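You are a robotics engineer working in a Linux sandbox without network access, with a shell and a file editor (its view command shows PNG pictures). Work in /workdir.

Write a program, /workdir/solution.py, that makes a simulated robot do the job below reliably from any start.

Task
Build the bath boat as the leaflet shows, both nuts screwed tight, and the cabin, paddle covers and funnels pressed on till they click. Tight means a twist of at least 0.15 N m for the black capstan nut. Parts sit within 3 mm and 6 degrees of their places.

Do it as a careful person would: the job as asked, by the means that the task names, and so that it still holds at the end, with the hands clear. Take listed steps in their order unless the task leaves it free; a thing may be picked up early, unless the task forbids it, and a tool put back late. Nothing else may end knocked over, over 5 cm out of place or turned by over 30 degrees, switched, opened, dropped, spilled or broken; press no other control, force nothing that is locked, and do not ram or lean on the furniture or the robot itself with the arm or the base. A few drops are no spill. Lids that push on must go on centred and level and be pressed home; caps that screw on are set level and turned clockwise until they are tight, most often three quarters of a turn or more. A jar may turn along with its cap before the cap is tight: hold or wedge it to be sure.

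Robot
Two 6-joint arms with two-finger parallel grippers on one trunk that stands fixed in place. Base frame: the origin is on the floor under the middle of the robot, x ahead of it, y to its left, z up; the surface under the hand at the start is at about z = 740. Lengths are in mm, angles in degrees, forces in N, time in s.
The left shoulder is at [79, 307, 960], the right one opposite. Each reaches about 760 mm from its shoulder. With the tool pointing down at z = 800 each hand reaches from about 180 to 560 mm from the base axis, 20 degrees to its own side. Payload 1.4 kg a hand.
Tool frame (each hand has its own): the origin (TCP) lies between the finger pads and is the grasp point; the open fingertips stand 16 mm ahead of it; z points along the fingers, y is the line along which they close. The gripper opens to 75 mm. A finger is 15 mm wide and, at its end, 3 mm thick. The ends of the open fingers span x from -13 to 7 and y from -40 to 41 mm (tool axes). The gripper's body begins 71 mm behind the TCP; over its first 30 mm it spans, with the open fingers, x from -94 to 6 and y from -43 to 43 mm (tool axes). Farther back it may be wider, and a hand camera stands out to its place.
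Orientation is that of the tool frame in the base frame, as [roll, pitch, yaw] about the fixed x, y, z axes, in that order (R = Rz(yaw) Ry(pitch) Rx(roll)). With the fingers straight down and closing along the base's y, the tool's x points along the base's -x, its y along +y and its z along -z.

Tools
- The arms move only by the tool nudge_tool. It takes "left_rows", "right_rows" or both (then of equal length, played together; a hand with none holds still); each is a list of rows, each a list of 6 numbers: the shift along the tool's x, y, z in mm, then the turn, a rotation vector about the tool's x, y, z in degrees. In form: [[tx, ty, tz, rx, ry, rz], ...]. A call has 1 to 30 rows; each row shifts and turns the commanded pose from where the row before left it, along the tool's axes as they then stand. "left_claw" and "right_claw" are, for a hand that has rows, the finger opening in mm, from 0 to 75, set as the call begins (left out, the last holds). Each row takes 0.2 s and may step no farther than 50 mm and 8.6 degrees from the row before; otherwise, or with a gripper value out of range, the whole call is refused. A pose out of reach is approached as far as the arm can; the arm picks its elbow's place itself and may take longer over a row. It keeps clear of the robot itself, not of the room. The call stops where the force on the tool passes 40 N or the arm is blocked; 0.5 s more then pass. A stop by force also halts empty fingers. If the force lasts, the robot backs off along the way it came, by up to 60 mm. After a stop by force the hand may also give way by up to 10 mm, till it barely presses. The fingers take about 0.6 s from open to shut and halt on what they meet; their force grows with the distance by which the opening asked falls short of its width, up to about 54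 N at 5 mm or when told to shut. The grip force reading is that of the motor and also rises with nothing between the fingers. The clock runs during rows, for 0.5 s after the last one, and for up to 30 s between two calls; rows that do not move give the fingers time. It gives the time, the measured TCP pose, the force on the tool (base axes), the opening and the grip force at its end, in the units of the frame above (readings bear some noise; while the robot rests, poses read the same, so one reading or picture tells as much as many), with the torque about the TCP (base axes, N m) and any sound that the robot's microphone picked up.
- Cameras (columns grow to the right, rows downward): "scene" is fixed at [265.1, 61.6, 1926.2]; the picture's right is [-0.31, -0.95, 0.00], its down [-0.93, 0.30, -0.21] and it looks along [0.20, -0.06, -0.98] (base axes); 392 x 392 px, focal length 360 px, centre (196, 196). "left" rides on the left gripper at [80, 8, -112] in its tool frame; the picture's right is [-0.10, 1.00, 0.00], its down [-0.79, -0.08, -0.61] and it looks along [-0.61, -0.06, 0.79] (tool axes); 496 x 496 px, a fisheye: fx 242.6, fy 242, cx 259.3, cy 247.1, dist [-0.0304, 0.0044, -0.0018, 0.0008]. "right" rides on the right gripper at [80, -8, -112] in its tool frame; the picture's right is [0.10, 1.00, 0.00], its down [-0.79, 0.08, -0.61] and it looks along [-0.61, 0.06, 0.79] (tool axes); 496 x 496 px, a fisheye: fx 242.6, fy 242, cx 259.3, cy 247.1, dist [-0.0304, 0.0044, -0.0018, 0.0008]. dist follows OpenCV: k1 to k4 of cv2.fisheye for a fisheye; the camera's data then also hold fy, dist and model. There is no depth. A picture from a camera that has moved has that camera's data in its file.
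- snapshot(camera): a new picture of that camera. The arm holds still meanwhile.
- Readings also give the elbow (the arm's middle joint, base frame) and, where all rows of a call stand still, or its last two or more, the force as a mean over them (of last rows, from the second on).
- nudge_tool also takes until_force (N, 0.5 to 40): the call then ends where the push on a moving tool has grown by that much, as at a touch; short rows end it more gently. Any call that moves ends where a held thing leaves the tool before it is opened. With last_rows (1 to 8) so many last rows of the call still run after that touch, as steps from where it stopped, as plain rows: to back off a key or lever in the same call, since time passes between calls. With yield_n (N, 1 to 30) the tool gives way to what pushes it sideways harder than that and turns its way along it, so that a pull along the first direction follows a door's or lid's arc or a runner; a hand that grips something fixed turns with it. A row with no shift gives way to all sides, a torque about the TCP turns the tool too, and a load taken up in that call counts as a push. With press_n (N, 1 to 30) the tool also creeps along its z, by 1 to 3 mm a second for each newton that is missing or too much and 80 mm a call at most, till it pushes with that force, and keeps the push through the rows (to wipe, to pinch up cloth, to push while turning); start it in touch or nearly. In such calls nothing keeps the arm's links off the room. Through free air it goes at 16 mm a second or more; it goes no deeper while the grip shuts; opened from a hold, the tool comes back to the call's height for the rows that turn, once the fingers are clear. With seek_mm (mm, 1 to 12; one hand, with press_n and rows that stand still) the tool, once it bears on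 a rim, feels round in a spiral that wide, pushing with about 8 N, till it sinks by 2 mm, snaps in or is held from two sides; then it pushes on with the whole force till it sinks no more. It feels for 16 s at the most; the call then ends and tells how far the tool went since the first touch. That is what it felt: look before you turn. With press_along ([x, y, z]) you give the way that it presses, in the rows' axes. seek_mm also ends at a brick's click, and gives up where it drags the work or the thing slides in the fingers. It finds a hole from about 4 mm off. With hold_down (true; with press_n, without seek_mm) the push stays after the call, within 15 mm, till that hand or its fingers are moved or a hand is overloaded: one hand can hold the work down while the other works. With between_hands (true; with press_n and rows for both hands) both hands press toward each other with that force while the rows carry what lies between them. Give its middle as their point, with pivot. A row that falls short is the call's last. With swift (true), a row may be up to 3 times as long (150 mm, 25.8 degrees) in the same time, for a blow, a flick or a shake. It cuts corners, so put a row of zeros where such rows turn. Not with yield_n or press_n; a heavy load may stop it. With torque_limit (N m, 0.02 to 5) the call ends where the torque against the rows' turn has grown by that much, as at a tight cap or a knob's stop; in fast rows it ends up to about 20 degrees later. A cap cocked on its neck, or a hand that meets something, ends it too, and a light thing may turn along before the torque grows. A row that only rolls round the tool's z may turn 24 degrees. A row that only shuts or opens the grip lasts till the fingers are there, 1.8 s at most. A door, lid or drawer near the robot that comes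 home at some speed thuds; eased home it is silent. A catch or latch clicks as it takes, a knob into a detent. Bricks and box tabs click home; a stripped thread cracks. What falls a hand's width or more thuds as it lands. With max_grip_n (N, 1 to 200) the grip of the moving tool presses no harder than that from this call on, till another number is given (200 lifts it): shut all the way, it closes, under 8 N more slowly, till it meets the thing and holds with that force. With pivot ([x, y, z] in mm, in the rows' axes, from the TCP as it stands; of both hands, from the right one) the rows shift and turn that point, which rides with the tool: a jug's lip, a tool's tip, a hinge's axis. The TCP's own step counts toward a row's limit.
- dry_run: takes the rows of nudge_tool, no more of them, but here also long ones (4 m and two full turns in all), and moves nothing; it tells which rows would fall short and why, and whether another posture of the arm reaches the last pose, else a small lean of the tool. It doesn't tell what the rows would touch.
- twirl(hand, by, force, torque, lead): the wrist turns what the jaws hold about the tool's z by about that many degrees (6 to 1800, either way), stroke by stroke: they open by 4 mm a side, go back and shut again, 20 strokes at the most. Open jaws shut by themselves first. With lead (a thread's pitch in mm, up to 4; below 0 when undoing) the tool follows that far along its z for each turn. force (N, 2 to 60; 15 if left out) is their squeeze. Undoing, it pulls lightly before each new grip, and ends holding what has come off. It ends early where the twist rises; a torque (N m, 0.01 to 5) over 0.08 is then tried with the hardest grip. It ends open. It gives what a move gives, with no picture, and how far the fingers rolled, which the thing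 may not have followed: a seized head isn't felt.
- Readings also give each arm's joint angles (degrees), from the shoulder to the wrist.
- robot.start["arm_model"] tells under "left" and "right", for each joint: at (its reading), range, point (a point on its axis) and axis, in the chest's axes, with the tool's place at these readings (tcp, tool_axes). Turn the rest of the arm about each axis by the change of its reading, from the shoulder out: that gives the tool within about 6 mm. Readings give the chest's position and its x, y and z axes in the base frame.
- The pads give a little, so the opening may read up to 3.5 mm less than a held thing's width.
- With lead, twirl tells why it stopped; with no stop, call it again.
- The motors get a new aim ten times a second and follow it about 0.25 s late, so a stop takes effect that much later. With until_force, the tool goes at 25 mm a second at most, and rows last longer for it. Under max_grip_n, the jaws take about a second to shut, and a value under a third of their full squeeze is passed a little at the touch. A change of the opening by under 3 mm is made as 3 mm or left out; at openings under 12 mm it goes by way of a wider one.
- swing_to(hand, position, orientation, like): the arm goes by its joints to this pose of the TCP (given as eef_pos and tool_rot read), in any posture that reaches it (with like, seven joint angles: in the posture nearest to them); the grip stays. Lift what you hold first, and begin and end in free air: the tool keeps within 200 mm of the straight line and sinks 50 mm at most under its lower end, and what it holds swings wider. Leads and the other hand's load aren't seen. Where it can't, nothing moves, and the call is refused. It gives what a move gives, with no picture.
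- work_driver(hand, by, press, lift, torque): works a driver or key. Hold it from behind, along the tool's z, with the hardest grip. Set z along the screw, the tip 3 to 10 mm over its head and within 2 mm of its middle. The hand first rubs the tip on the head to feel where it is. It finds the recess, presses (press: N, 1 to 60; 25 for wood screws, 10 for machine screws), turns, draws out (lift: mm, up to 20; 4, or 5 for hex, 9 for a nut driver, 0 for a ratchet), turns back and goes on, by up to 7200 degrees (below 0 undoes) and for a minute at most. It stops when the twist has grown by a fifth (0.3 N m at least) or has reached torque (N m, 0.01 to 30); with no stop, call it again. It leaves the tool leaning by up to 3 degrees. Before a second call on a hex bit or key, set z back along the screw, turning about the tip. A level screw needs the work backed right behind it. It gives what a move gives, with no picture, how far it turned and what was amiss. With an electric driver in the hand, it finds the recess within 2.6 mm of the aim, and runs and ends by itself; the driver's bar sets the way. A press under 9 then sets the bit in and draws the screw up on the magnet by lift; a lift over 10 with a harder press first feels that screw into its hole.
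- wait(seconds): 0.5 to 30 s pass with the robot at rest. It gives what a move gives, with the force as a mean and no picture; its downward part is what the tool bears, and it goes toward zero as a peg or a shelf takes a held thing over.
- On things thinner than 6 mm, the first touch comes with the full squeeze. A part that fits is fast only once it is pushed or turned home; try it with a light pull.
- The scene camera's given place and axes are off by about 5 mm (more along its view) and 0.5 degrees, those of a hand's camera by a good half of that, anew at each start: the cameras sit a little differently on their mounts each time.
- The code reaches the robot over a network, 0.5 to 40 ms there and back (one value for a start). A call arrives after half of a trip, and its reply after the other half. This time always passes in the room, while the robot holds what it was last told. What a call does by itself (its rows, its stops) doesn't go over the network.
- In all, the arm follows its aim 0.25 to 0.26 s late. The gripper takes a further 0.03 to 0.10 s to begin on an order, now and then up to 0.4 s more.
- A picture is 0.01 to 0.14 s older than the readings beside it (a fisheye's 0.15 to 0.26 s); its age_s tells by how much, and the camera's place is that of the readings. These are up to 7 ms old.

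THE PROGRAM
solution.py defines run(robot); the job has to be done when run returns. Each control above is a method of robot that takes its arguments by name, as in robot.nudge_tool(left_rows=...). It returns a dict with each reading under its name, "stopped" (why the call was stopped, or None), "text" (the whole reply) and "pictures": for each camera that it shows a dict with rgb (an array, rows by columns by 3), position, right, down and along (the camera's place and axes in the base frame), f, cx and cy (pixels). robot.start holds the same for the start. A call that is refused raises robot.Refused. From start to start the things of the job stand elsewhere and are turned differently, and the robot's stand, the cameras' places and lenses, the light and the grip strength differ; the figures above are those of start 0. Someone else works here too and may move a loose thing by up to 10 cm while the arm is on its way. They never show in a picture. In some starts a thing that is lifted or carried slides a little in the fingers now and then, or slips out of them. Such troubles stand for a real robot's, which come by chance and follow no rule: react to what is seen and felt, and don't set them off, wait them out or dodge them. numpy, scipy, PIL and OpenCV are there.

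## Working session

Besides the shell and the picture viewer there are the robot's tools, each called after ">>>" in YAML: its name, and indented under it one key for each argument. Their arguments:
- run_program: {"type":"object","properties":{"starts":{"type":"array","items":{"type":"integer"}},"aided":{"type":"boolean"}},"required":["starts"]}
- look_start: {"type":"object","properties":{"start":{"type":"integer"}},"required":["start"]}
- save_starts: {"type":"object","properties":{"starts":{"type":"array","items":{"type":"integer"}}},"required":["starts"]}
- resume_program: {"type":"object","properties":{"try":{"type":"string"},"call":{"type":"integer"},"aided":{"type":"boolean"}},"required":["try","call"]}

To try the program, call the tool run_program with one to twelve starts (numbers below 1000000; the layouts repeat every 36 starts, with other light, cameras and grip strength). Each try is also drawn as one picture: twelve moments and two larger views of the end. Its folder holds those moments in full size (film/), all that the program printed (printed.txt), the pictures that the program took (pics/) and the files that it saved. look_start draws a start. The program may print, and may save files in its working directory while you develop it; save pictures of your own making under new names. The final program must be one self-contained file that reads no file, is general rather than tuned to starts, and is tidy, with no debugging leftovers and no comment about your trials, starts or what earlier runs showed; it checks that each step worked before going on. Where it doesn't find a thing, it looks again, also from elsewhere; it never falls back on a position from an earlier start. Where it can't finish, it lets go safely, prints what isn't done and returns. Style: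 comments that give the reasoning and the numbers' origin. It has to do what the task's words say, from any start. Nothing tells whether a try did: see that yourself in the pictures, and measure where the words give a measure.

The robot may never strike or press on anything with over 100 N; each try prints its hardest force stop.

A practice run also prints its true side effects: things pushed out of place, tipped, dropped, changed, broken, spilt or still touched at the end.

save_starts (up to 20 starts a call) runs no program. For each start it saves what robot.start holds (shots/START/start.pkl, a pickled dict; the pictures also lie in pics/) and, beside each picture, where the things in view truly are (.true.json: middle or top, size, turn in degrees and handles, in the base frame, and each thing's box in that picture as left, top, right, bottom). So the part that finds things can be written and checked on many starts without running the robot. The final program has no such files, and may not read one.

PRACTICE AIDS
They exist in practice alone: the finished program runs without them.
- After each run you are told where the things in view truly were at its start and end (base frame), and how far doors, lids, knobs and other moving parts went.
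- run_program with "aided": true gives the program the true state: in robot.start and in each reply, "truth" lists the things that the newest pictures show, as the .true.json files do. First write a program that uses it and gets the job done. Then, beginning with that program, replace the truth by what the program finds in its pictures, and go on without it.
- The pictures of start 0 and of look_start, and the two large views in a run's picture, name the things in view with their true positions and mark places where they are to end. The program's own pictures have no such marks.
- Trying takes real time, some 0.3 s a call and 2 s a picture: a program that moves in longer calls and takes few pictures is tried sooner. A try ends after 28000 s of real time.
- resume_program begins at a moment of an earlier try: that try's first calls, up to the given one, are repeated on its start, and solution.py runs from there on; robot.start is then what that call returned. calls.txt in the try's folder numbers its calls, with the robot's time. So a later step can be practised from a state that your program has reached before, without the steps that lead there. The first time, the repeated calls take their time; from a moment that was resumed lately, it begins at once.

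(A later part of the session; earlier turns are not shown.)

```bash
cd /workdir; cat src/c_vision.py
```

```text
from a_geometry import *

# -------------------------------------------------------------------- vision

TABLE_Z = 740.0
TABLE_RGB = np.array([170.0, 150.0, 123.0])   # pictures are scaled so that the table has this colour

# Chroma is red - green and blue - green, both over the brightness. Sheen and shade move a paint along
# a line in it. Per colour: that line's two ends, the spread about it, and the range of brightness (table: 1).
PAINT = {
    TABLE: ((0.11, -0.15), (0.25, -0.31), 0.025, (0.45, 1.08)), BLUE: ((-0.08, 0.2), (-0.55, 0.85), 0.09, (0.1, 1.1)),
    BROWN: ((0.46, -0.37), (0.7, -0.5), 0.05, (0.15, 1.1)), ORANGE: ((0.7, -0.52), (1.1, -0.7), 0.07, (0.25, 1.2)),
    YELLOW: ((0.22, -0.62), (0.42, -0.95), 0.1, (0.3, 1.5)), TEAL: ((-0.35, -0.18), (-0.9, -0.18), 0.07, (0.15, 1.1)),
    GREEN: ((-0.22, -0.42), (-0.72, -0.8), 0.09, (0.15, 1.3)), RED: ((0.7, -0.17), (1.45, -0.15), 0.08, (0.15, 1.2)),
    PURPLE: ((0.3, 0.25), (0.65, 0.95), 0.12, (0.15, 1.1)), WHITE: ((0.03, -0.08), (0.1, -0.13), 0.035, (1.12, 4)),
    CREAM: ((0.03, -0.12), (0.17, -0.3), 0.035, (1.2, 4)), STEEL: ((-0.02, -0.03), (0.08, -0.1), 0.025, (0.85, 4)),
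    BLACK: ((0.05, -0.06), (0.2, -0.24), 0.04, (0.0, 0.43)), WOOD: ((0.33, -0.33), (0.48, -0.42), 0.04, (0.25, 1.2)),
    PANE: ((-0.05, -0.02), (-0.4, 0.25), 0.06, (0.1, 0.75)), HAND: ((0.07, -0.08), (0.23, -0.26), 0.04, (0.0, 0.48)),
    SHADED: ((0.02, -0.06), (0.25, -0.31), 0.04, (0.35, 4)),
}
NEUTRAL = PALE + (BLACK, HAND, STRIPED, SHADED)
TONE = np.zeros(SHADED + 2)   # 1: brighter than whatever borders on it, -1: darker
TONE[[WHITE, CREAM]], TONE[[BLACK, HAND, PANE]] = 1, -1


def chroma(rgb):
    light = rgb.mean(-1) + 3
    return (rgb[..., 0] - rgb[..., 1]) / light, (rgb[..., 2] - rgb[..., 1]) / light, light / TABLE_RGB.mean()


def likeness(features, colour):
    """0 to 1: how well pixels match a colour."""
    if colour == GLARE:
        return np.full(features[0].shape, 0.8)
    if colour == STRIPED:
        return np.maximum(likeness(features, RED), likeness((*features[:2], features[2] + 0.5), WHITE))
    u, v, light = features
    if colour == BLACK:   # it may gleam, and is a plain grey then
        light = np.where(u - v < 0.2, np.minimum(light, np.maximum(0.3, light - 0.55)), light)
    (u0, v0), (u1, v1), spread, (darkest, brightest) = PAINT[colour]
    u, v, du, dv = u - u0, v - v0, u1 - u0, v1 - v0
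    along = np.clip((u * du + v * dv) / (du * du + dv * dv), 0, 1)
    off = ((u - along * du) ** 2 + (v - along * dv) ** 2) / (spread + 0.006 / light) ** 2   # dark pixels are grainier
    off = off + (np.maximum(np.maximum(darkest - light, light - brightest), 0) / 0.06) ** 2
    return 1 / (1 + off * off / 8)


class Picture:
    """One picture with its lens. self.T is the camera's pose (x right, y down, z ahead)."""

    def __init__(self, data, usual=TABLE_RGB):
        self.focal = np.array([data['f'], data['fy']], float)
        self.centre = np.array([data['cx'], data['cy']], float)
        self.dist = np.array(data['dist'], float)
        axes = Rotation.from_matrix(np.c_[data['right'], data['down'], data['along']]).as_matrix()
        self.T = frame(axes, data['position'])
        self.raw = np.asarray(data['rgb'])
        self.size = self.raw.shape[0]
        self.table = self.table_colour(usual)
        self.rgb = self.raw.astype(np.float32) * (TABLE_RGB / self.table).astype(np.float32)
        self.rgb /= self.lighting()[..., None]
        self.maps = {}

    def table_colour(self, usual):
        """The median colour where the middle of the table is in view: it undoes colour cast and exposure."""
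        pixels = np.stack(np.meshgrid(*[np.arange(0, self.size, 5)] * 2), -1).reshape(-1, 2)
        x, y, _ = self.on_plane(pixels, TABLE_Z).T
        rgb = self.raw[pixels[:, 1], pixels[:, 0]].astype(float)
        u, v, light = chroma(rgb)
        table = (np.abs(x - 460) < 170) & (np.abs(y) < 450) & (np.hypot(u - 0.15, v + 0.2) < 0.15) & (light > 0.5)
        return np.median(rgb[table], axis=0) if table.sum() > 150 else usual

    def lighting(self):
        """How bright the table is round each pixel: this takes out the arm's soft shadow."""
        u, v, light = chroma(cv2.resize(self.rgb, None, fx=0.25, fy=0.25, interpolation=cv2.INTER_AREA))
        weight, local = likeness((u, v, np.minimum(light, 1)), TABLE), 1.0
        for above in (1.5, 1.15, 1.12, 1.12):
            w = (weight * (light < above * local) * (light > 0.72 * local)).astype(np.float32)
            local = (cv2.GaussianBlur(w * light, (0, 0), 6) + 0.02) / (cv2.GaussianBlur(w, (0, 0), 6) + 0.02)
        return cv2.resize(local.astype(np.float32), (self.size, self.size))

    def on_plane(self, pixels, z):
        """Where the rays through these pixels meet a level plane; far off if they don't."""
        rays = self.rays(pixels) @ self.T[:3, :3].T
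        return self.T[:3, 3] + rays * ((z - self.T[2, 3]) / np.minimum(rays[..., 2:], -0.02))

    def project(self, X):
        """Pixels of points given in the camera's frame."""
        r = np.hypot(X[..., 0], X[..., 1]) + 1e-9
        theta = np.arctan2(r, X[..., 2])
        t2, k = np.minimum(theta * theta, 2), self.dist
        return self.centre + self.focal * X[..., :2] * (theta * (1 + t2 * (k[0] + t2 * (k[1] + t2 * (k[2] + t2 * k[3])))) / r)[..., None]

    def rays(self, pixels):
        xy = (np.asarray(pixels, float) - self.centre) / self.focal
        bent = np.linalg.norm(xy, axis=-1, keepdims=True) + 1e-9
        theta, k = bent, self.dist
        for _ in range(5):
            t2 = theta * theta
            theta = bent / (1 + t2 * (k[0] + t2 * (k[1] + t2 * (k[2] + t2 * k[3]))))
        return np.concatenate([xy * np.sin(theta) / bent, np.cos(theta)], -1)

    def shows(self, pixels, margin=5):
        inside = (pixels.min(-1) > margin) & (pixels.max(-1) < self.size - 1 - margin)
        return inside & (np.linalg.norm(pixels - self.centre, axis=-1) < 252 - margin)   # the fisheye's circle

    def sample(self, pixels, image=None):
        flat = pixels.reshape(len(pixels), -1, 2).astype(np.float32)
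        image = self.rgb if image is None else image
        values = cv2.remap(image, flat, None, cv2.INTER_LINEAR, borderMode=cv2.BORDER_REPLICATE)
        return values.reshape(pixels.shape[:-1] + image.shape[2:])

    def likeness(self, colour):
        if colour not in self.maps:
            self.maps[colour] = (255 * likeness(chroma(cv2.GaussianBlur(self.rgb, (0, 0), 0.7)), colour)).astype(np.uint8)
        return self.maps[colour] / np.float32(255)


class Edges:
    """The edge points of a shape that a picture should show, with the colours on both sides."""

    def __init__(self, picture, shape, T, others=(), spacing=1.5):
        scale = picture.focal[0] / max(np.linalg.norm(apply(T, shape.middle)), 90)
        stride = max(1, int(spacing / (scale * shape.spacing)))
        point, tangent, concave = shape.outline(-T[:3, :3].T @ T[:3, 3], stride)
        P = apply(T, point)
        keep = picture.shows(picture.project(P)) & (P[:, 2] > 5)
        bodies = [(shape, T)] + list(others)
        distance = np.linalg.norm(P, axis=1)
        keep[keep] = cast_scene(bodies, unit(P[keep]))[0] > distance[keep] - 0.7
        point, tangent, concave, P, distance = point[keep], tangent[keep], concave[keep], P[keep], distance[keep]
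        pixel = picture.project(P)
        along = picture.project(P + 0.1 * tangent @ T[:3, :3].T) - pixel
        length = np.linalg.norm(along, axis=1) * 10 * shape.spacing * stride
        normal = unit(along)[:, ::-1] * [1, -1]
        probes = picture.rays(np.vstack([pixel + s * normal for s in (-0.25, 0.25, -1.8, 1.8)]))
        depth, colour, owner = (x.reshape(4, -1) for x in cast_scene(bodies, probes, picture.T[2, :3]))
        # Drop points that something nearer borders on, those that aren't on this shape's skin,
        # and creases so close to a border that the picture can't show the two apart.
        keep = ~((owner > 0) & (depth < distance - 2)).any(0) & (owner[:2] == 0).any(0)
        keep &= (colour[0] != colour[1]) | ((colour[2] == colour[0]) & (colour[3] == colour[0]))
        keep &= (colour[0] == colour[1]) | (colour[2] != colour[3])
        solid = (colour != UNKNOWN) & (colour != GLARE)
        colour = colour[2:]
        keep &= solid[:2].any(0) & solid[2:].any(0)
        self.point, self.tangent, self.colour = point[keep], tangent[keep], colour[:, keep]
        self.border = (self.colour[0] != self.colour[1]) & (self.colour != GLARE).all(0)
        # A shaded pale face against the table hardly shows, and its own shadow is easily taken for it.
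        self.border &= ~((self.colour == SHADED).any(0) & (self.colour == UNKNOWN).any(0))
        self.hued = self.border & ~np.isin(self.colour, NEUTRAL + (UNKNOWN, PANE)).all(0)
        self.weight = (np.minimum(length, 6) * np.where(concave, 0.25, 1))[keep] * np.where(self.border, 1, 0.6)
        self.place(picture, T)

    def place(self, picture, T):
        P, tangent = apply(T, self.point), self.tangent @ T[:3, :3].T
        self.pixel = picture.project(P)
        self.normal = unit(picture.project(P + 0.1 * tangent) - self.pixel)[:, ::-1] * [1, -1]
        across = unit(cross(P, tangent))
        gain = 10 * ((picture.project(P + 0.1 * across) - self.pixel) * self.normal).sum(1, keepdims=True)
        self.jacobian = gain * np.c_[across, cross(P - T[:3, 3], across) * RAD]

    def search(self, picture, reach):
        """For each point, the offset (px) of the best edge along its normal and a 0 to 1 trust in it."""
        step = 0.5 if reach < 5 else 1.0
        lag = int(round(2 / step))
        s = np.arange(-int(reach / step) - lag, int(reach / step) + lag + 1) * step
        line = self.pixel[:, None] + s[:, None] * self.normal[:, None]
        aside = 0.7 * self.normal[:, None, ::-1] * [1, -1]
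        profile = (picture.sample(line + aside) + picture.sample(line - aside)) / 2
        features = chroma(profile)
        like = np.zeros((2,) + profile.shape[:2])
        for colour in set(self.colour.ravel()) - {UNKNOWN}:
            rows = (self.colour == colour).any(0)
            match = np.zeros(profile.shape[:2])
            match[rows] = likeness([f[rows] for f in features], SHADED if colour in PALE else colour)
            for side in (0, 1):
                like[side] += match * (self.colour[side] == colour)[:, None]
                free = (self.colour[side] == UNKNOWN) & (self.colour[1 - side] == colour)
                like[side][free] = 1 - (0.5 if colour in NEUTRAL else 0.85) * match[free]
        fits = (0.08 + like[0][:, :-2 * lag]) * (0.08 + like[1][:, 2 * lag:])
        tone = (TONE[self.colour[1]] - TONE[self.colour[0]])[:, None]
        fits *= np.where(tone * (features[2][:, 2 * lag:] - features[2][:, :-2 * lag]) < 0, 0.2, 1)
        # Shadow and shading scale a colour. The direction in colour space that best tells the two sides
        # apart (Fisher's) therefore discounts both, and a shadow beside an edge doesn't shift it.
        before, after = profile[:, :-2 * lag], profile[:, 2 * lag:]
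        direction = after - before
        spread_a, spread_b = 0.1 * before, 0.1 * after
        noise = 5.0 ** 2
        aa, bb, ab = noise + (spread_a ** 2).sum(-1), noise + (spread_b ** 2).sum(-1), (spread_a * spread_b).sum(-1)
        da, db, det = (direction * spread_a).sum(-1), (direction * spread_b).sum(-1), aa * bb - ab * ab
        direction = (direction - spread_a * ((bb * da - ab * db) / det)[..., None]
                     - spread_b * ((aa * db - ab * da) / det)[..., None]) / noise
        direction /= np.sqrt(np.maximum((direction * (after - before)).sum(-1), 1e-6))[..., None]
        half = max(1, lag // 2)
        slope = profile[:, 2 * half:] - profile[:, :-2 * half]
        n = fits.shape[1]
        left, mid, right = ((slope[:, lag - half + k:lag - half + k + n] * direction).sum(-1) for k in (-1, 0, 1))
        peak = (mid >= left) & (mid > right) & (mid > 0)
        strength = np.where(peak, mid * mid / (mid * mid + np.where(self.hued, 1.0, 0.2)[:, None]), 0) * fits
        s = s[lag:-lag]
        best = np.argmax(strength * np.exp(-0.5 * (s / (0.7 * reach)) ** 2), axis=1)
        rows = np.arange(len(best))
        left, mid, right = left[rows, best], mid[rows, best], right[rows, best]
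        fraction = np.clip(0.5 * (right - left) / np.maximum(2 * mid - left - right, 1e-6), -0.5, 0.5)
        # Light bleeds into the dark side of an edge: by 0.4 px at full contrast, as parts of known size show.
        before, after = before[rows, best].mean(1), after[rows, best].mean(1)
        return s[best] + step * fraction + 0.4 * (after - before) / (after + before + 1), np.minimum(strength[rows, best], 1)


class Fit:
    """A pose in the camera's frame and its information matrix.

    score is the share of the outline (length, in px) that matched; support is that share among
    the edges which fix the worst direction: long sides that match don't vouch for the ends.
    """

    def __init__(self, T, information=np.zeros((6, 6)), score=0.0, support=0.0, length=0.0):
        self.T, self.information, self.score, self.support, self.length = T, information, score, support, length


def fit_pose(picture, shape, T, prior, others=(), reaches=(6, 4, 2.5, 2), anchor=None, spacing=1.5):
    """Pull a shape's outline onto the picture's edges. prior is the information that ties it to anchor."""
    anchor = T if anchor is None else anchor
    edges = None
    for k, reach in enumerate(reaches):
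        if edges is None or k == len(reaches) - 1 or moved > 1.5:
            edges, moved = Edges(picture, shape, T, others, spacing if reach < 5 else max(spacing, 3)), 0
        else:
            edges.place(picture, T)
        if len(edges.point) < 8:
            return Fit(T)
        offset, trust = edges.search(picture, reach)
        if reach > 5:   # from afar only borders between colours can be told apart
            trust = trust * edges.border
        J, step = edges.jacobian, np.zeros(6)
        for width in np.geomspace(0.6 * reach, max(0.45, 0.18 * reach), 6):
            # Edge errors are about 0.4 px and alike over some 8 px of outline.
            weight = edges.weight * trust / (1 + ((offset - J @ step) / width) ** 2) ** 1.5 / (8 * 0.4 ** 2)
            information = (J.T * weight) @ J
            step = np.linalg.solve(information + prior + 1e-6 * np.eye(6),
                                   J.T @ (weight * offset) + prior @ twist_to(T, anchor))
        moved += np.abs(J @ step).max()
        T = twisted(T, step)
    good = trust * np.exp(-0.5 * ((offset - J @ step) / 0.7) ** 2)
    weight = edges.weight * np.where(edges.border, 1, 0.35)
    support = eigh((J.T * weight * good) @ J + 3 * prior, (J.T * weight) @ J + 3 * prior, eigvals_only=True)[0]
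    return Fit(T, information, weight @ good / weight.sum(), support, weight.sum())


def search_pose(picture, shape, T, covariance, others=()):
    """fit_pose, searching as widely as the covariance of the expected pose T calls for."""
    edges = Edges(picture, shape, T, others, 6)
    if len(edges.point) < 4:
        return Fit(T)
    reach = min(2.5 * np.sqrt(((edges.jacobian @ covariance) * edges.jacobian).sum(1).max()), 40)
    reaches = [r for r in (32, 20, 12, 7, 4.5) if r < 1.5 * reach] + [3, 2, 2]
    return fit_pose(picture, shape, T, np.linalg.inv(covariance), others, reaches)
```

```bash
cd /workdir; cat src/d_arm.py
```

```text
from a_geometry import *

# ----------------------------------------------------------------------- arm
# Link lengths and joint ranges are those of robot.start["arm_model"]. The joints are yaw, shoulder,
# elbow, wrist pitch, wrist yaw and roll, with the right arm's signs for both arms.

UPPER_ARM, FOREARM, CRANK, WRIST = 264.0, 252.2, 13.76, 74.0
WRIST_TO_TCP = np.array([44.0, 0.0, 166.0])
DOWN = np.diag([-1.0, 1.0, -1.0])
# Inside the ranges by some degrees; the elbow also keeps off straight, and off folding the hand onto the arm.
LOWEST, HIGHEST = np.array([-100, -40, 30, -85, 8, -115]), np.array([100, 112, 148, 85, 172, 115])
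STIFFNESS = np.array([1.4, 1.4, 1.4, 0.175, 0.175, 0.175])   # N m per degree: the readings while pressing
DEAD_BAND = np.array([0.17, 0.75, 0.6, 0.65, 0.55, 0.35])   # degrees by which friction holds each joint back
YAW_PLAY = 0.17   # degrees by which the arm trails its yaw motor, as the hand's camera shows
PARKED = np.array([0.0, -8, 95, 80, 90, 0])


class Setback(Exception):
    """A step didn't come out as planned; the caller looks again and starts it anew."""


class Arm:
    """One arm. Joint readings are called q; pose() and the moves use true poses, by way of the calibration."""

    def __init__(self, robot, side):
        self.robot, self.side, self.sign = robot, side, 1 if side == 'left' else -1
        model, chest = robot.start['arm_model'][side], np.array(robot.start['chest position'])
        self.shoulder = chest + [model['point'][0][0], model['point'][0][1], model['point'][1][2]]
        # Six joint offsets, then the sag of the links in degrees per 100 mm of lever; the World refines them.
        self.calibration = np.array([0, 0, 0, 0, 0, 0, 0.1, 0.3, 0.4, 0.8, 1.2])
        self.base = np.array([0, 0, 0, 0, -0.9, 0.0])   # the twist by which the whole arm stands off, at the shoulder
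        self.wobble = np.zeros(6)   # what the calibration leaves unexplained at the present pose
        self.lag = np.array([[0.3, 0.7, 0.5, 0.55, 0.45, 0.3]] * 2)   # friction's dead band, backward and forward
        self.play, self.travelled, self.clicks = 0.0, 0.0, 0
        self.held, self.pinch, self.span, self.planned = None, None, None, None
        self.aimed, self.failed = None, []   # the pose at which it works now, and those at which that went wrong
        self.q = self.inverse(self.read_pose(robot.start))
        self.read(robot.start)
        self.command = self.q
        picture = robot.start['pictures'][side]
        axes = Rotation.from_matrix(np.c_[picture['right'], picture['down'], picture['along']]).as_matrix()
        self.mount = inv(self.read_pose(robot.start)) @ frame(axes, picture['position'])

    # ---- kinematics

    def chain(self, q):
        """The tool's pose, and a point on and the direction of each joint's axis."""
        Z, pitch = about(2, q[..., 0]), q[..., 1] + q[..., 2] + q[..., 3]
        points = [self.shoulder + 0 * Z[..., 0], self.shoulder + 20 * Z[..., 0]]
        for length, angle in ((UPPER_ARM, q[..., 1]), (FOREARM, q[..., 1] + q[..., 2] - CRANK), (WRIST, pitch)):
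            points.append(points[-1] + length * (Z @ about(1, angle))[..., 2])
        wrist = Z @ about(1, pitch)
        R = wrist @ about(0, q[..., 4] - 90) @ about(2, q[..., 5])
        axes = [Z[..., 2], Z[..., 1], Z[..., 1], Z[..., 1], wrist[..., 0], R[..., 2]]
        return frame(R, points[-1] + R @ WRIST_TO_TCP), np.stack(points + points[-1:], -2), np.stack(axes, -2)

    def forward(self, q):
        return self.chain(q)[0]

    def inverse(self, T):
        """Joints for a pose or a stack of poses. Out of reach, the elbow comes out straight."""
        R = T[..., :3, :3]
        W = T[..., :3, 3] - R @ WRIST_TO_TCP - self.shoulder
        yaw = np.arctan2(W[..., 1], W[..., 0]) / RAD
        R = about(2, -yaw) @ R
        pitch = np.arctan2(R[..., 0, 2], R[..., 2, 2]) % (2 * np.pi)
        out, up = np.hypot(W[..., 0], W[..., 1]) - 20 - WRIST * np.sin(pitch), W[..., 2] - WRIST * np.cos(pitch)
        bend = np.arccos(np.clip((out ** 2 + up ** 2 - UPPER_ARM ** 2 - FOREARM ** 2) / (2 * UPPER_ARM * FOREARM), -1, 1))
        shoulder = (np.arctan2(out, up) - np.arctan2(FOREARM * np.sin(bend), UPPER_ARM + FOREARM * np.cos(bend))) / RAD
        elbow = bend / RAD + CRANK
        return np.stack([yaw, shoulder, elbow, pitch / RAD - shoulder - elbow, 90 - np.arcsin(R[..., 1, 2].clip(-1, 1)) / RAD,
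                         np.arctan2(R[..., 1, 0], R[..., 1, 1]) / RAD], -1)

    def jacobian(self, q, point=None):
        """The twist of the TCP (or of a point that rides with the tool) per degree of each joint."""
        T, points, axes = self.chain(q)
        return np.vstack([cross(axes, (T[:3, 3] if point is None else point) - points).T * RAD, axes.T])

    def error_terms(self, q):
        """The matrix that turns the calibration into true minus read joint angles."""
        T, points, axes = self.chain(q)
        hand = T[..., :3, 3] - T[..., :3, :3] @ [44.0, 0, 120]
        moments = -cross(axes, hand[..., None, :] - points)[..., 2] / 100
        terms = np.zeros(q.shape + (11,))
        terms[..., :6] = np.eye(6)
        terms[..., 1, 7] = UPPER_ARM * np.sin(q[..., 1] * RAD) / 100
        for joint, column in ((1, 6), (2, 8), (3, 9), (4, 10)):
            terms[..., joint, column] = moments[..., joint]
        return terms

    def true_joints(self, q):
        return q + self.error_terms(q) @ self.calibration

    def footing(self):
        return twisted(shift(*self.shoulder), self.base) @ shift(*-self.shoulder)

    def pose_at(self, q):
        return self.footing() @ self.forward(self.true_joints(q))

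    def joints_for(self, T):
        """The readings at which the tool truly is at T."""
        true = self.inverse(inv(self.footing()) @ T)
        q = true - self.error_terms(true) @ self.calibration
        return true - self.error_terms(q) @ self.calibration

    @staticmethod
    def margin(q):
        return np.minimum(q - LOWEST, HIGHEST - q).min(-1)

    def pose(self):
        return twisted(self.pose_at(self.q + self.play * np.eye(6)[0]), self.wobble)

    # ---- calls

    def read_pose(self, reply):
        return frame(Rotation.from_euler('xyz', reply[self.side + '_tool_rot'], degrees=True).as_matrix(),
                     reply[self.side + '_eef_pos'])

    def read(self, reply):
        q = self.inverse(self.read_pose(reply))
        self.play = np.clip(self.play - (q - self.q)[0], -YAW_PLAY, YAW_PLAY)
        self.travelled += np.abs(q - self.q).max()
        self.q, self.opening, self.reply = q, reply[self.side + '_grip_width'], reply
        self.clicks += 'click' in reply.get('text', '')
        self.force = np.array(reply.get(self.side + '_mean force', reply[self.side + '_force']))

    def swing(self, q):
        """Go by the joints. This sets the commanded pose outright, so it also brings my copy of it in step."""
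        T = self.forward(q)
        try:
            self.read(self.robot.swing_to(hand=self.side, position=T[:3, 3].tolist(),
                                          orientation=Rotation.from_matrix(T[:3, :3]).as_euler('xyz', degrees=True).tolist()))
        except self.robot.Refused:
            return
        self.command = self.q if self.reply['stopped'] else q

    def follow(self, path, claw=None, speed=1.0, rest=2, **options):
        """Lead the command through a list of joint angles. Raises Setback if the robot cuts the call short.

        The arm trails by 0.25 s and a picture is as old again, so the last rows stand still.
        """
        steps = [self.command]
        for q in list(path) + list(path[-1:]) * rest:
            a, n = steps[-1], 1
            while True:
                part = a + (q - a) * np.linspace(0, 1, n + 1)[:, None]
                T = self.forward(part)
                far = np.linalg.norm(np.diff(T[:, :3, 3], axis=0), axis=1).max() / 48
                turned = np.arccos(np.clip(((T[1:, :3, :3] * T[:-1, :3, :3]).sum((1, 2)).min() - 1) / 2, -1, 1)) / RAD / 8.3
                if max(far, turned) <= speed:
                    break
                n = max(n + 1, int(n * max(far, turned) / speed))
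            steps += list(part[1:])
        T = self.forward(np.array(steps))
        rows = [np.r_[D[:3, 3], rotvec(D)].tolist() for D in (inv(a) @ b for a, b in zip(T, T[1:]))]
        if claw is not None:
            options[self.side + '_claw'] = float(np.clip(claw, 0, 75))
        for i in range(0, len(rows), 30):
            self.read(self.robot.nudge_tool(**{self.side + '_rows': rows[i:i + 30]}, **options))
            self.command = steps[min(i + 30, len(rows))]
            if self.reply['stopped']:
                self.command = self.q
                raise Setback(self.reply['stopped'])
            if 'as far as the arm can' in self.reply['text']:
                self.command = self.q
                self.swing(self.q)
                raise Setback('the arm fell short')
        lead = self.command - self.q
        if np.abs(np.array(steps)[:, 0] - self.q[0]).max() > 2:   # after a long way the last direction decides
            self.play = -YAW_PLAY * np.clip(lead[0] / 0.15, -1, 1)

    def push(self, start, force):
        """From the command at which the tool touched, wind up the joints' springs to a force straight down.

        A command that merely went deeper would push sideways as well, since the wrist is the softest.
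        """
        torque = self.jacobian(self.q, apply(self.forward(self.q), (0, 0, 16)))[2] / RAD * -force / 1000
        self.follow(list(np.linspace(self.command, start + torque / STIFFNESS, 5)[1:]))

    def twirl(self, **options):
        self.read(self.robot.twirl(hand=self.side, **options))
        self.command = self.q

    def grip(self, opening, **options):
        self.follow([self.command], claw=opening, rest=1, **options)

    # ---- moves

    def aim(self, T):
        """Like joints_for, but allowing for the wobble and the yaw's play: for goals close by."""
        q = self.joints_for(twisted(T, -self.wobble))
        way = q[0] - self.q[0] - self.play
        q[0] -= self.play if abs(way) < 0.04 else -YAW_PLAY * np.sign(way)
        return q

    def step_to(self, T, point=None, slack=0.15, learn=True, **options):
        """One straight move. Each joint that has to move is led by its dead band; the others are left alone."""
        here = self.pose()
        twist = twist_to(here, T)
        n = int(max(np.linalg.norm(twist[:3]) / 12, np.linalg.norm(twist[3:]) / 4)) + 1
        path = [self.aim(twisted(here, twist * (i + 1) / n)) for i in range(n)]
        if self.margin(np.array(path)).min() < -3:
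            raise Setback('out of reach')
        worth = np.maximum(np.linalg.norm(self.jacobian(self.q, point)[:3], axis=0), 1.5)   # mm per degree
        start, before, lead, commands = self.q, self.q, self.command - self.q, []
        for q in path:
            moves = np.abs(q - before) * worth > slack
            lead = np.where(moves, np.where(q > before, self.lag[1], -self.lag[0]), lead)
            before = np.where(moves, q, before)
            commands.append(before + lead)
        self.follow(commands, **options)
        if learn:   # a joint that was told to move ends at the edge of its dead band
            for j in np.flatnonzero(before != start):
                way = int(lead[j] > 0)
                seen = (self.command - self.q)[j] * np.sign(lead[j])
                self.lag[way, j] = np.clip(0.25 * self.lag[way, j] + 0.75 * seen, 0.1, 1.5)

    def come_down(self, T, lead=None):
        """Rise, and come down onto T with every joint dragged along at the edge of its dead band.

        lead is by how much the command was ahead of the joints after the last such stroke. Returns the new lead,
        and the way that each joint went.
        """
        q, above = (self.joints_for(twisted(raised(T, height), -self.wobble)) for height in (0, 6))
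        way = np.where(np.abs(q - above) > 0.1, np.sign(q - above), [1, 1, 1, -1, -1, 1])
        q[0], above[0] = q[0] + YAW_PLAY * way[0], above[0] + YAW_PLAY * way[0]
        lead = way * DEAD_BAND if lead is None else lead
        top = above + lead - way * (2 * DEAD_BAND + 0.7)
        self.follow([top] * 2 + list(np.linspace(top, above + lead, 4)[1:]) + list(np.linspace(above, q, 4)[1:] + lead))
        self.play = -YAW_PLAY * way[0]
        return self.command - self.q, way

    def go_on(self, drop, way):
        """Carry a stroke on downward. Joints that have no part in that get slack, so that they stay."""
        change = self.inverse(raised(self.forward(self.true_joints(self.q)), -drop)) - self.true_joints(self.q)
        slack = np.where(np.abs(change) < 0.1, -way * DEAD_BAND, 0)
        self.follow(list(self.command + slack + np.outer([1 / 3, 2 / 3, 1], change)))

    def settle(self, T, tolerance=1.0, point=(0, 0, 10), turn_tolerance=1.0, tries=5):
        """Bring the tool to T, judged at a point given in the tool's frame."""
        goal = apply(T, point)
        for _ in range(tries):
            here = self.pose()
            miss = apply(here, point) - goal
            if (np.linalg.norm(miss * [1, 1, 0.6]) < tolerance
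                    and np.linalg.norm(twist_to(here, T)[3:]) < turn_tolerance):
                return
            self.step_to(T, goal, slack=0.4 * tolerance)
```

```bash
cd /workdir; cat src/e_world.py src/f_search.py
```

```text
from b_parts import *
from c_vision import *
from d_arm import *

# --------------------------------------------------------------------- world


class World:
    """A Kalman filter over the arms' calibration and the poses of all things.

    Every outline that is fitted in a picture refines the thing's pose and the arm's calibration
    together. The state is kept in the arms and things themselves; here lives its covariance.
    """

    WOBBLE = np.array([0.9, 0.9, 0.8, 0.2, 0.2, 0.2])        # what the arm model leaves over
    FIT_ERROR = np.array([0.15, 0.15, 0.4, 0.35, 0.35, 0.2])  # what blur and shading do to a fit, camera axes

    def __init__(self, robot, things):
        self.robot, self.things = robot, things
        self.arms = [Arm(robot, side) for side in ('left', 'right')]
        spread = []
        for arm in self.arms:   # per arm: calibration, base, camera mount, wobble
            arm.states = np.split(len(spread) + np.arange(29), [11, 17, 23])
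            spread += [1.5, 1.5, 1.5, 2.5, 2.5, 3.5, 0.2, 0.3, 0.3, 0.4, 0.5, 6, 6, 1, 0.4, 0.4, 0,
                       2.5, 2.5, 2.5, 0.2, 0.2, 0.2, *self.WOBBLE]
        for thing in things:
            thing.states = len(spread) + np.arange(6)
            spread += [0.0] * 6
        self.P = np.diag(np.square(spread))
        self.fingers, self.table = {}, {'left': TABLE_RGB, 'right': TABLE_RGB}

    # ---- bookkeeping

    def place(self, thing, T, spread, holder=None, pivot=None):
        """Set a thing's pose afresh, with the spread of its twist."""
        thing.T, thing.holder = T, holder
        self.P[thing.states] = self.P[:, thing.states] = 0
        self.loosen(thing, spread, pivot)

    def loosen(self, thing, spread, pivot=None):
        """Allow for a twist about the pivot, or about the thing's middle."""
        G = lever(thing.T[:3, 3] - (apply(thing.T, thing.shape.middle) if pivot is None else pivot)) * spread
        self.P[np.ix_(thing.states, thing.states)] += G @ G.T

    def tie(self, thing, base, T, spread):
        """Set a thing's pose to one that shares the errors of the thing it sits on."""
        thing.T, thing.holder = T, None
        G = lever(T[:3, 3] - base.T[:3, 3])
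        self.P[thing.states] = G @ self.P[base.states]
        self.P[:, thing.states] = self.P[:, base.states] @ G.T
        self.loosen(thing, spread)

    def sliding(self, things, mm, degrees):
        """The covariance of these things having slid as one: on the table, or between the fingers."""
        first, G = things[0], np.zeros((len(self.P), 6))
        pivot = first.holder.pinch if first.holder else first.middle()
        spread = np.repeat([mm, degrees], 3) * ([1, 0.1, 1, 0.15, 1, 0.15] if first.holder else [1, 1, 0, 0, 0, 1])
        for thing in things:
            G[thing.states] = lever(thing.T[:3, 3] - pivot) * spread
        return G @ G.T

    def jostle(self, things, mm, degrees):
        self.P += self.sliding(things, mm, degrees)

    def correct(self, change):
        for arm in self.arms:
            calibration, base, mount, wobble = (change[states] for states in arm.states)
            arm.calibration, arm.base, arm.wobble = arm.calibration + calibration, arm.base + base, arm.wobble + wobble
            arm.mount = twisted(arm.mount, mount)
        for thing in self.things:
            if thing.T is not None:
                thing.T = twisted(thing.T, change[thing.states])

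    # ---- seeing

    def look(self, arm):
        picture = Picture(self.robot.snapshot(camera=arm.side)['pictures'][arm.side], self.table[arm.side])
        self.table[arm.side] = picture.table
        opening = round(arm.opening)
        if opening not in self.fingers:
            self.fingers[opening] = hand_shapes(opening)
        picture.arm, picture.fingers, picture.q, picture.play = arm, self.fingers[opening], arm.q, arm.play
        self.renew_wobble(arm)
        picture.T = arm.pose() @ arm.mount
        return picture

    def renew_wobble(self, arm):
        """The wobble is forgotten over some five degrees of joint travel."""
        kept, states = min(np.exp(-arm.travelled / 5), 0.95), arm.states[3]
        arm.wobble, arm.travelled = arm.wobble * kept, 0.0
        self.P[states] *= kept
        self.P[:, states] *= kept
        self.P[states, states] += (1 - kept ** 2) * self.WOBBLE ** 2

    def review(self, pictures, things):
        """Go through earlier pictures again, as if the arms stood where they took them."""
        now = [(arm.q, arm.play) for arm in self.arms]
        for picture in pictures:
            arm = picture.arm
            arm.q, arm.play, arm.travelled = picture.q, picture.play, np.inf
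            self.renew_wobble(arm)
            picture.T = arm.pose() @ arm.mount
            for thing in things:
                self.observe(picture, thing)
        for arm, stand in zip(self.arms, now):
            (arm.q, arm.play), arm.travelled = stand, np.inf
            self.renew_wobble(arm)

    def bodies(self, picture, without=None):
        """All that may hide something in a picture, with poses in the camera's frame."""
        tool, base = inv(picture.arm.mount), inv(picture.T)
        return [(picture.fingers, tool), (HAND_BODY, tool)] + [
            (thing.shape, base @ thing.pose()) for thing in self.things if thing.T is not None and thing is not without]

    def sensitivity(self, arm, thing, T):
        """How the pose T of a thing in the arm's camera changes with the state. No thing: the fingers."""
        H, tool, to_camera = np.zeros((6, len(self.P))), arm.pose(), inv(arm.mount)
        place = apply(arm.mount, T[:3, 3])
        calibration, base, mount, wobble = arm.states
        H[:, mount] = -both(to_camera) @ lever(place - arm.mount[:3, 3])
        if thing is not None and thing.holder is arm:
            H[:, thing.states] = both(to_camera)
        elif thing is not None:
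            H[:, thing.states] = both(to_camera @ inv(tool))
            H[:, wobble] = -H[:, thing.states] @ lever(tool[:3, :3] @ place)
            H[:, base] = H[:, wobble] @ lever(tool[:3, 3] - arm.shoulder)
            H[:, calibration] = H[:, wobble] @ arm.jacobian(arm.true_joints(arm.q)) @ arm.error_terms(arm.q)
        return H

    def doubt(self, picture, T):
        """The covariance of where a known pose T appears in the picture, as far as it is due to the arm."""
        probe = self.things[0]
        H = self.sensitivity(picture.arm, probe, inv(picture.T) @ T)
        H[:, probe.states] = 0
        return H @ self.P @ H.T + np.diag(self.FIT_ERROR ** 2)

    def observe(self, picture, thing=None, enough=0.5, upsets=()):
        """Fit a thing (or the fingers) in the newest picture and learn from it. Returns the fit, if it is good.

        upsets are the covariances of mishaps; one is believed only if it makes for a clearly better fit.
        """
        arm = picture.arm
        if thing is None:
            shape, T, others = picture.fingers, inv(arm.mount), [(HAND_BODY, inv(arm.mount))]
        else:
            shape, T, others = thing.shape, inv(picture.T) @ thing.pose(), self.bodies(picture, thing)
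        H, options = self.sensitivity(arm, thing, T), []
        for k, upset in enumerate((0, *upsets)):
            S = H @ (self.P + upset) @ H.T + np.diag(self.FIT_ERROR ** 2)
            fit = search_pose(picture, shape, T, S, others)
            options.append((fit.score + 0.5 * fit.support - 0.1 * k, fit, S, self.P + upset))
            if fit.score > 0.7 and fit.support > 0.55:
                break
        _, fit, S, P = max(options, key=lambda option: option[0])
        self.last = fit
        if fit.score < enough or fit.support < 0.4 * enough or fit.length < 25:
            return None
        prior = np.linalg.inv(S)
        gain = P @ H.T @ prior
        self.correct(gain @ twist_to(T, fit.T))
        P = P - gain @ (S - np.linalg.inv(prior + fit.information)) @ gain.T
        self.P = (P + P.T) / 2
        picture.T = arm.pose() @ arm.mount
        return fit
from e_world import *

# ------------------------------------------------------------------- finding

LYING = np.array([4, 4, 0.2, 0.3, 0.3, 5])   # the spread of a pose on the table that isn't refined yet


def hand_mask(picture):
    """The pixels that the hand itself hides, or that lie outside the fisheye's circle."""
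    if 'hand' not in picture.maps:
        steps = np.arange(0, picture.size, 4) + 1.5
        pixels = np.stack(np.meshgrid(steps, steps), -1).reshape(-1, 2)
        tool = inv(picture.arm.mount)
        hidden = np.isfinite(cast_scene([(picture.fingers, tool), (HAND_BODY, tool)], picture.rays(pixels))[0])
        hidden = (hidden | ~picture.shows(pixels, 2)).reshape(len(steps), -1).astype(np.uint8)
        picture.maps['hand'] = cv2.resize(cv2.dilate(hidden, np.ones((3, 3))), (picture.size,) * 2,
                                          interpolation=cv2.INTER_NEAREST) > 0
    return picture.maps['hand']


def patches(picture, thing):
    """The places where a patch of the thing's colours suggests that it lies."""
    like = np.max([picture.likeness(colour) for colour in thing.colours], axis=0)
    mask = ((like > 0.5) & (like > picture.likeness(TABLE)) & ~hand_mask(picture)).astype(np.uint8)
    mask = cv2.morphologyEx(mask, cv2.MORPH_CLOSE, np.ones((3, 3)))
    count, labels, stats, centres = cv2.connectedComponentsWithStats(mask)
    height = apply(thing.stands[-1], thing.shape.middle)[2]
    side = np.sort(thing.shape.high - thing.shape.low)
    places = []
    for i in np.argsort(-stats[1:, 4]) + 1:
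        place = picture.on_plane(centres[i], TABLE_Z + height)
        distance = np.linalg.norm(place - picture.T[:3, 3])
        area = stats[i, 4] * (distance / picture.focal[0]) ** 2
        if stats[i, 4] >= 8 and distance < 750 and thing.least < area < 2 * side[1] * side[2]:
            places.append(place)
    return places


def region_match(picture, thing, T, reach):
    """Paint the thing at pose T and slide that over the picture by up to reach mm.

    Returns a score (1: every pixel has its colour and none of them lies just outside) and the pose.
    """
    shape, seen = thing.shape, inv(picture.T) @ T
    pixels = picture.project(apply(seen, shape.corners))
    step = max(1.0, np.ptp(pixels, axis=0).max() / 48)
    slide = int(reach * picture.focal[0] / np.linalg.norm(apply(seen, shape.middle)) / step) + 1
    columns, rows = (np.arange(a - (3 + slide) * step, b + (3 + slide) * step, step) for a, b in zip(pixels.min(0), pixels.max(0)))
    grid = np.stack(np.meshgrid(columns, rows), -1)
    inner = grid[slide:-slide, slide:-slide]
    painted = cast_scene([(shape, seen)], picture.rays(inner.reshape(-1, 2)), picture.T[2, :3])[1].reshape(inner.shape[:2])
    solid = painted != UNKNOWN
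    known = picture.shows(grid, 1) & (picture.sample(grid, hand_mask(picture).astype(np.float32)) < 0.5)
    around = (cv2.dilate(solid.astype(np.uint8), np.ones((5, 5))) > 0) & ~solid
    table = picture.sample(grid, picture.likeness(TABLE))

    def correlate(values, template):
        return cv2.matchTemplate((values * known).astype(np.float32), template.astype(np.float32), cv2.TM_CCORR)

    colours = set(painted[solid]) - {GLARE, SHADED}
    if not colours:
        return 0.0, T
    like = {colour: picture.sample(grid, picture.likeness(colour)) for colour in colours}
    total = sum(correlate(like[colour] - 0.5 * table, painted == colour) for colour in colours)
    total = total - correlate(np.max([like[colour] for colour in colours], axis=0) * (1 - table), around)
    total /= np.isin(painted, list(colours)).sum()
    row, column = np.unravel_index(np.argmax(total), total.shape)
    middle = apply(T, shape.middle)
    pixel = picture.project(apply(seen, shape.middle)) + step * (np.array([column, row]) - slide)
    return float(total[row, column]), shift(*(picture.on_plane(pixel, middle[2]) - middle)) @ T


def in_view(picture, place, radius):
    """How well a picture shows a ball: the share of it that is clear, over the square of its distance in m."""
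    around = place + radius * np.array([[0, 0, 0], [1, 0, 0], [-1, 0, 0], [0, 1, 0], [0, -1, 0], [0.7, 0.7, 0], [-0.7, 0.7, 0],
                                        [0.7, -0.7, 0], [-0.7, -0.7, 0]])
    pixels = picture.project(apply(inv(picture.T), around))
    clear = picture.shows(pixels) & (picture.sample(pixels, hand_mask(picture).astype(np.float32)) < 0.5)
    return clear.mean() ** 4 / (np.linalg.norm(place - picture.T[:3, 3]) / 1000) ** 2


def guess_pose(world, picture, thing, place):
    """Try every way in which the thing could lie at a place. Returns the best score and pose."""
    guesses = []
    for rest in thing.stands:
        span = 360 if rest[2, 2] < 0.99 else 360 / thing.folds if thing.folds else 1
        for yaw in np.arange(0, span, 15):
            T = shift(place[0], place[1], TABLE_Z) @ turn(z=yaw) @ rest
            guesses.append(region_match(picture, thing, T, 8 + 0.5 * thing.shape.radius))
    guesses.sort(key=lambda guess: -guess[0])
    return [lay(world, picture, thing, T) for score, T in guesses[:4] if score > max(0.2, 0.7 * guesses[0][0])]


def sightings(world, pictures, thing, allowed=lambda place: True):
    """All that looks like the thing in these pictures, as (score, pose), the best first.

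    What lies on the table shows at the same place from everywhere; the leaflet's drawings don't.
    """
    places = np.array([place for picture in pictures for place in patches(picture, thing) if allowed(place)]).reshape(-1, 3)
    found, size = [], 12 + 0.6 * thing.shape.radius
    for _ in range(12):
        if len(places) == 0:
            break
        near = np.linalg.norm(places[:, None] - places, axis=2) < size
        group = near[np.argmax(near.sum(1))]
        place, places = np.median(places[group], axis=0), places[~group]
        quality = np.array([in_view(picture, place, 0.8 * thing.shape.radius) for picture in pictures])
        views = [pictures[i] for i in np.argsort(-quality)[:4] if quality[i] >= 0.25 * quality.max()]
        if group.sum() < 0.5 * len(views):
            continue
        options = []
        for view in views[:2]:
            for score, T in guess_pose(world, view, thing, place):
                regions = [region_match(picture, thing, T, 10)[0] for picture in views]
                options.append((score * np.clip(np.mean(regions) / 0.65, 0, 1), T))
            if max([score for score, T in options], default=0) > 0.55 or not options:
                break
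        if options:
            found.append(max(options, key=lambda option: option[0]))
    return sorted(found, key=lambda option: -option[0])


def lay(world, picture, thing, T):
    """Refine a guess of a thing lying on the table. Returns a score and the pose."""
    seen = inv(picture.T) @ T
    G = both(inv(picture.T)) @ lever(T[:3, 3] - apply(T, thing.shape.middle)) * [3, 3, 0.3, 0.3, 0.3, 6]
    covariance = G @ G.T + world.doubt(picture, T)
    fit = search_pose(picture, thing.shape, seen, covariance, world.bodies(picture, thing)[:2])
    return (fit.score + fit.support) / 2, picture.T @ fit.T


def laid_flat(thing, T):
    """The pose nearest to T in which the thing rests."""
    def misfit(pose):
        return np.linalg.norm(twist_to(T, pose)[2:])
    options = []
    for rest in thing.stands:
        for S in thing.symmetries:
            M = T[:3, :3] @ (rest @ S)[:3, :3].T
            yaw = heading((M[0, 0] + M[1, 1], M[1, 0] - M[0, 1]))
            options.append(shift(*apply(T, thing.shape.middle)[:2], TABLE_Z) @ turn(z=yaw) @ rest @ S)
    return min(options, key=misfit)


def footprint(thing, T):
    return cv2.convexHull(apply(T, thing.shape.corners)[:, :2].astype(np.float32))


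def gap_to(outline, place):
    """How far a place lies outside a convex outline (negative: inside)."""
    return -cv2.pointPolygonTest(outline, (float(place[0]), float(place[1])), True)


def assign(world, pictures, things, allowed=lambda place: True):
    """Give each of these things the best of its sightings that no other thing has taken."""
    taken = [footprint(thing, thing.T) for thing in world.things if thing.T is not None and not thing.holder]

    def free(place):
        return allowed(place) and all(gap_to(outline, place) > 3 for outline in taken)
    found = {}
    for thing in things:   # twins share their shape, and so their sightings
        if thing.shape not in found:
            found[thing.shape] = sightings(world, pictures, thing, free)
    options = [(score, thing, T) for thing in things for score, T in found[thing.shape]]
    for score, thing, T in sorted(options, key=lambda option: -option[0]):
        if score > 0.27 and thing.T is None and free(apply(T, thing.shape.middle)):
            world.place(thing, laid_flat(thing, T), LYING)
            taken.append(footprint(thing, thing.T))
```

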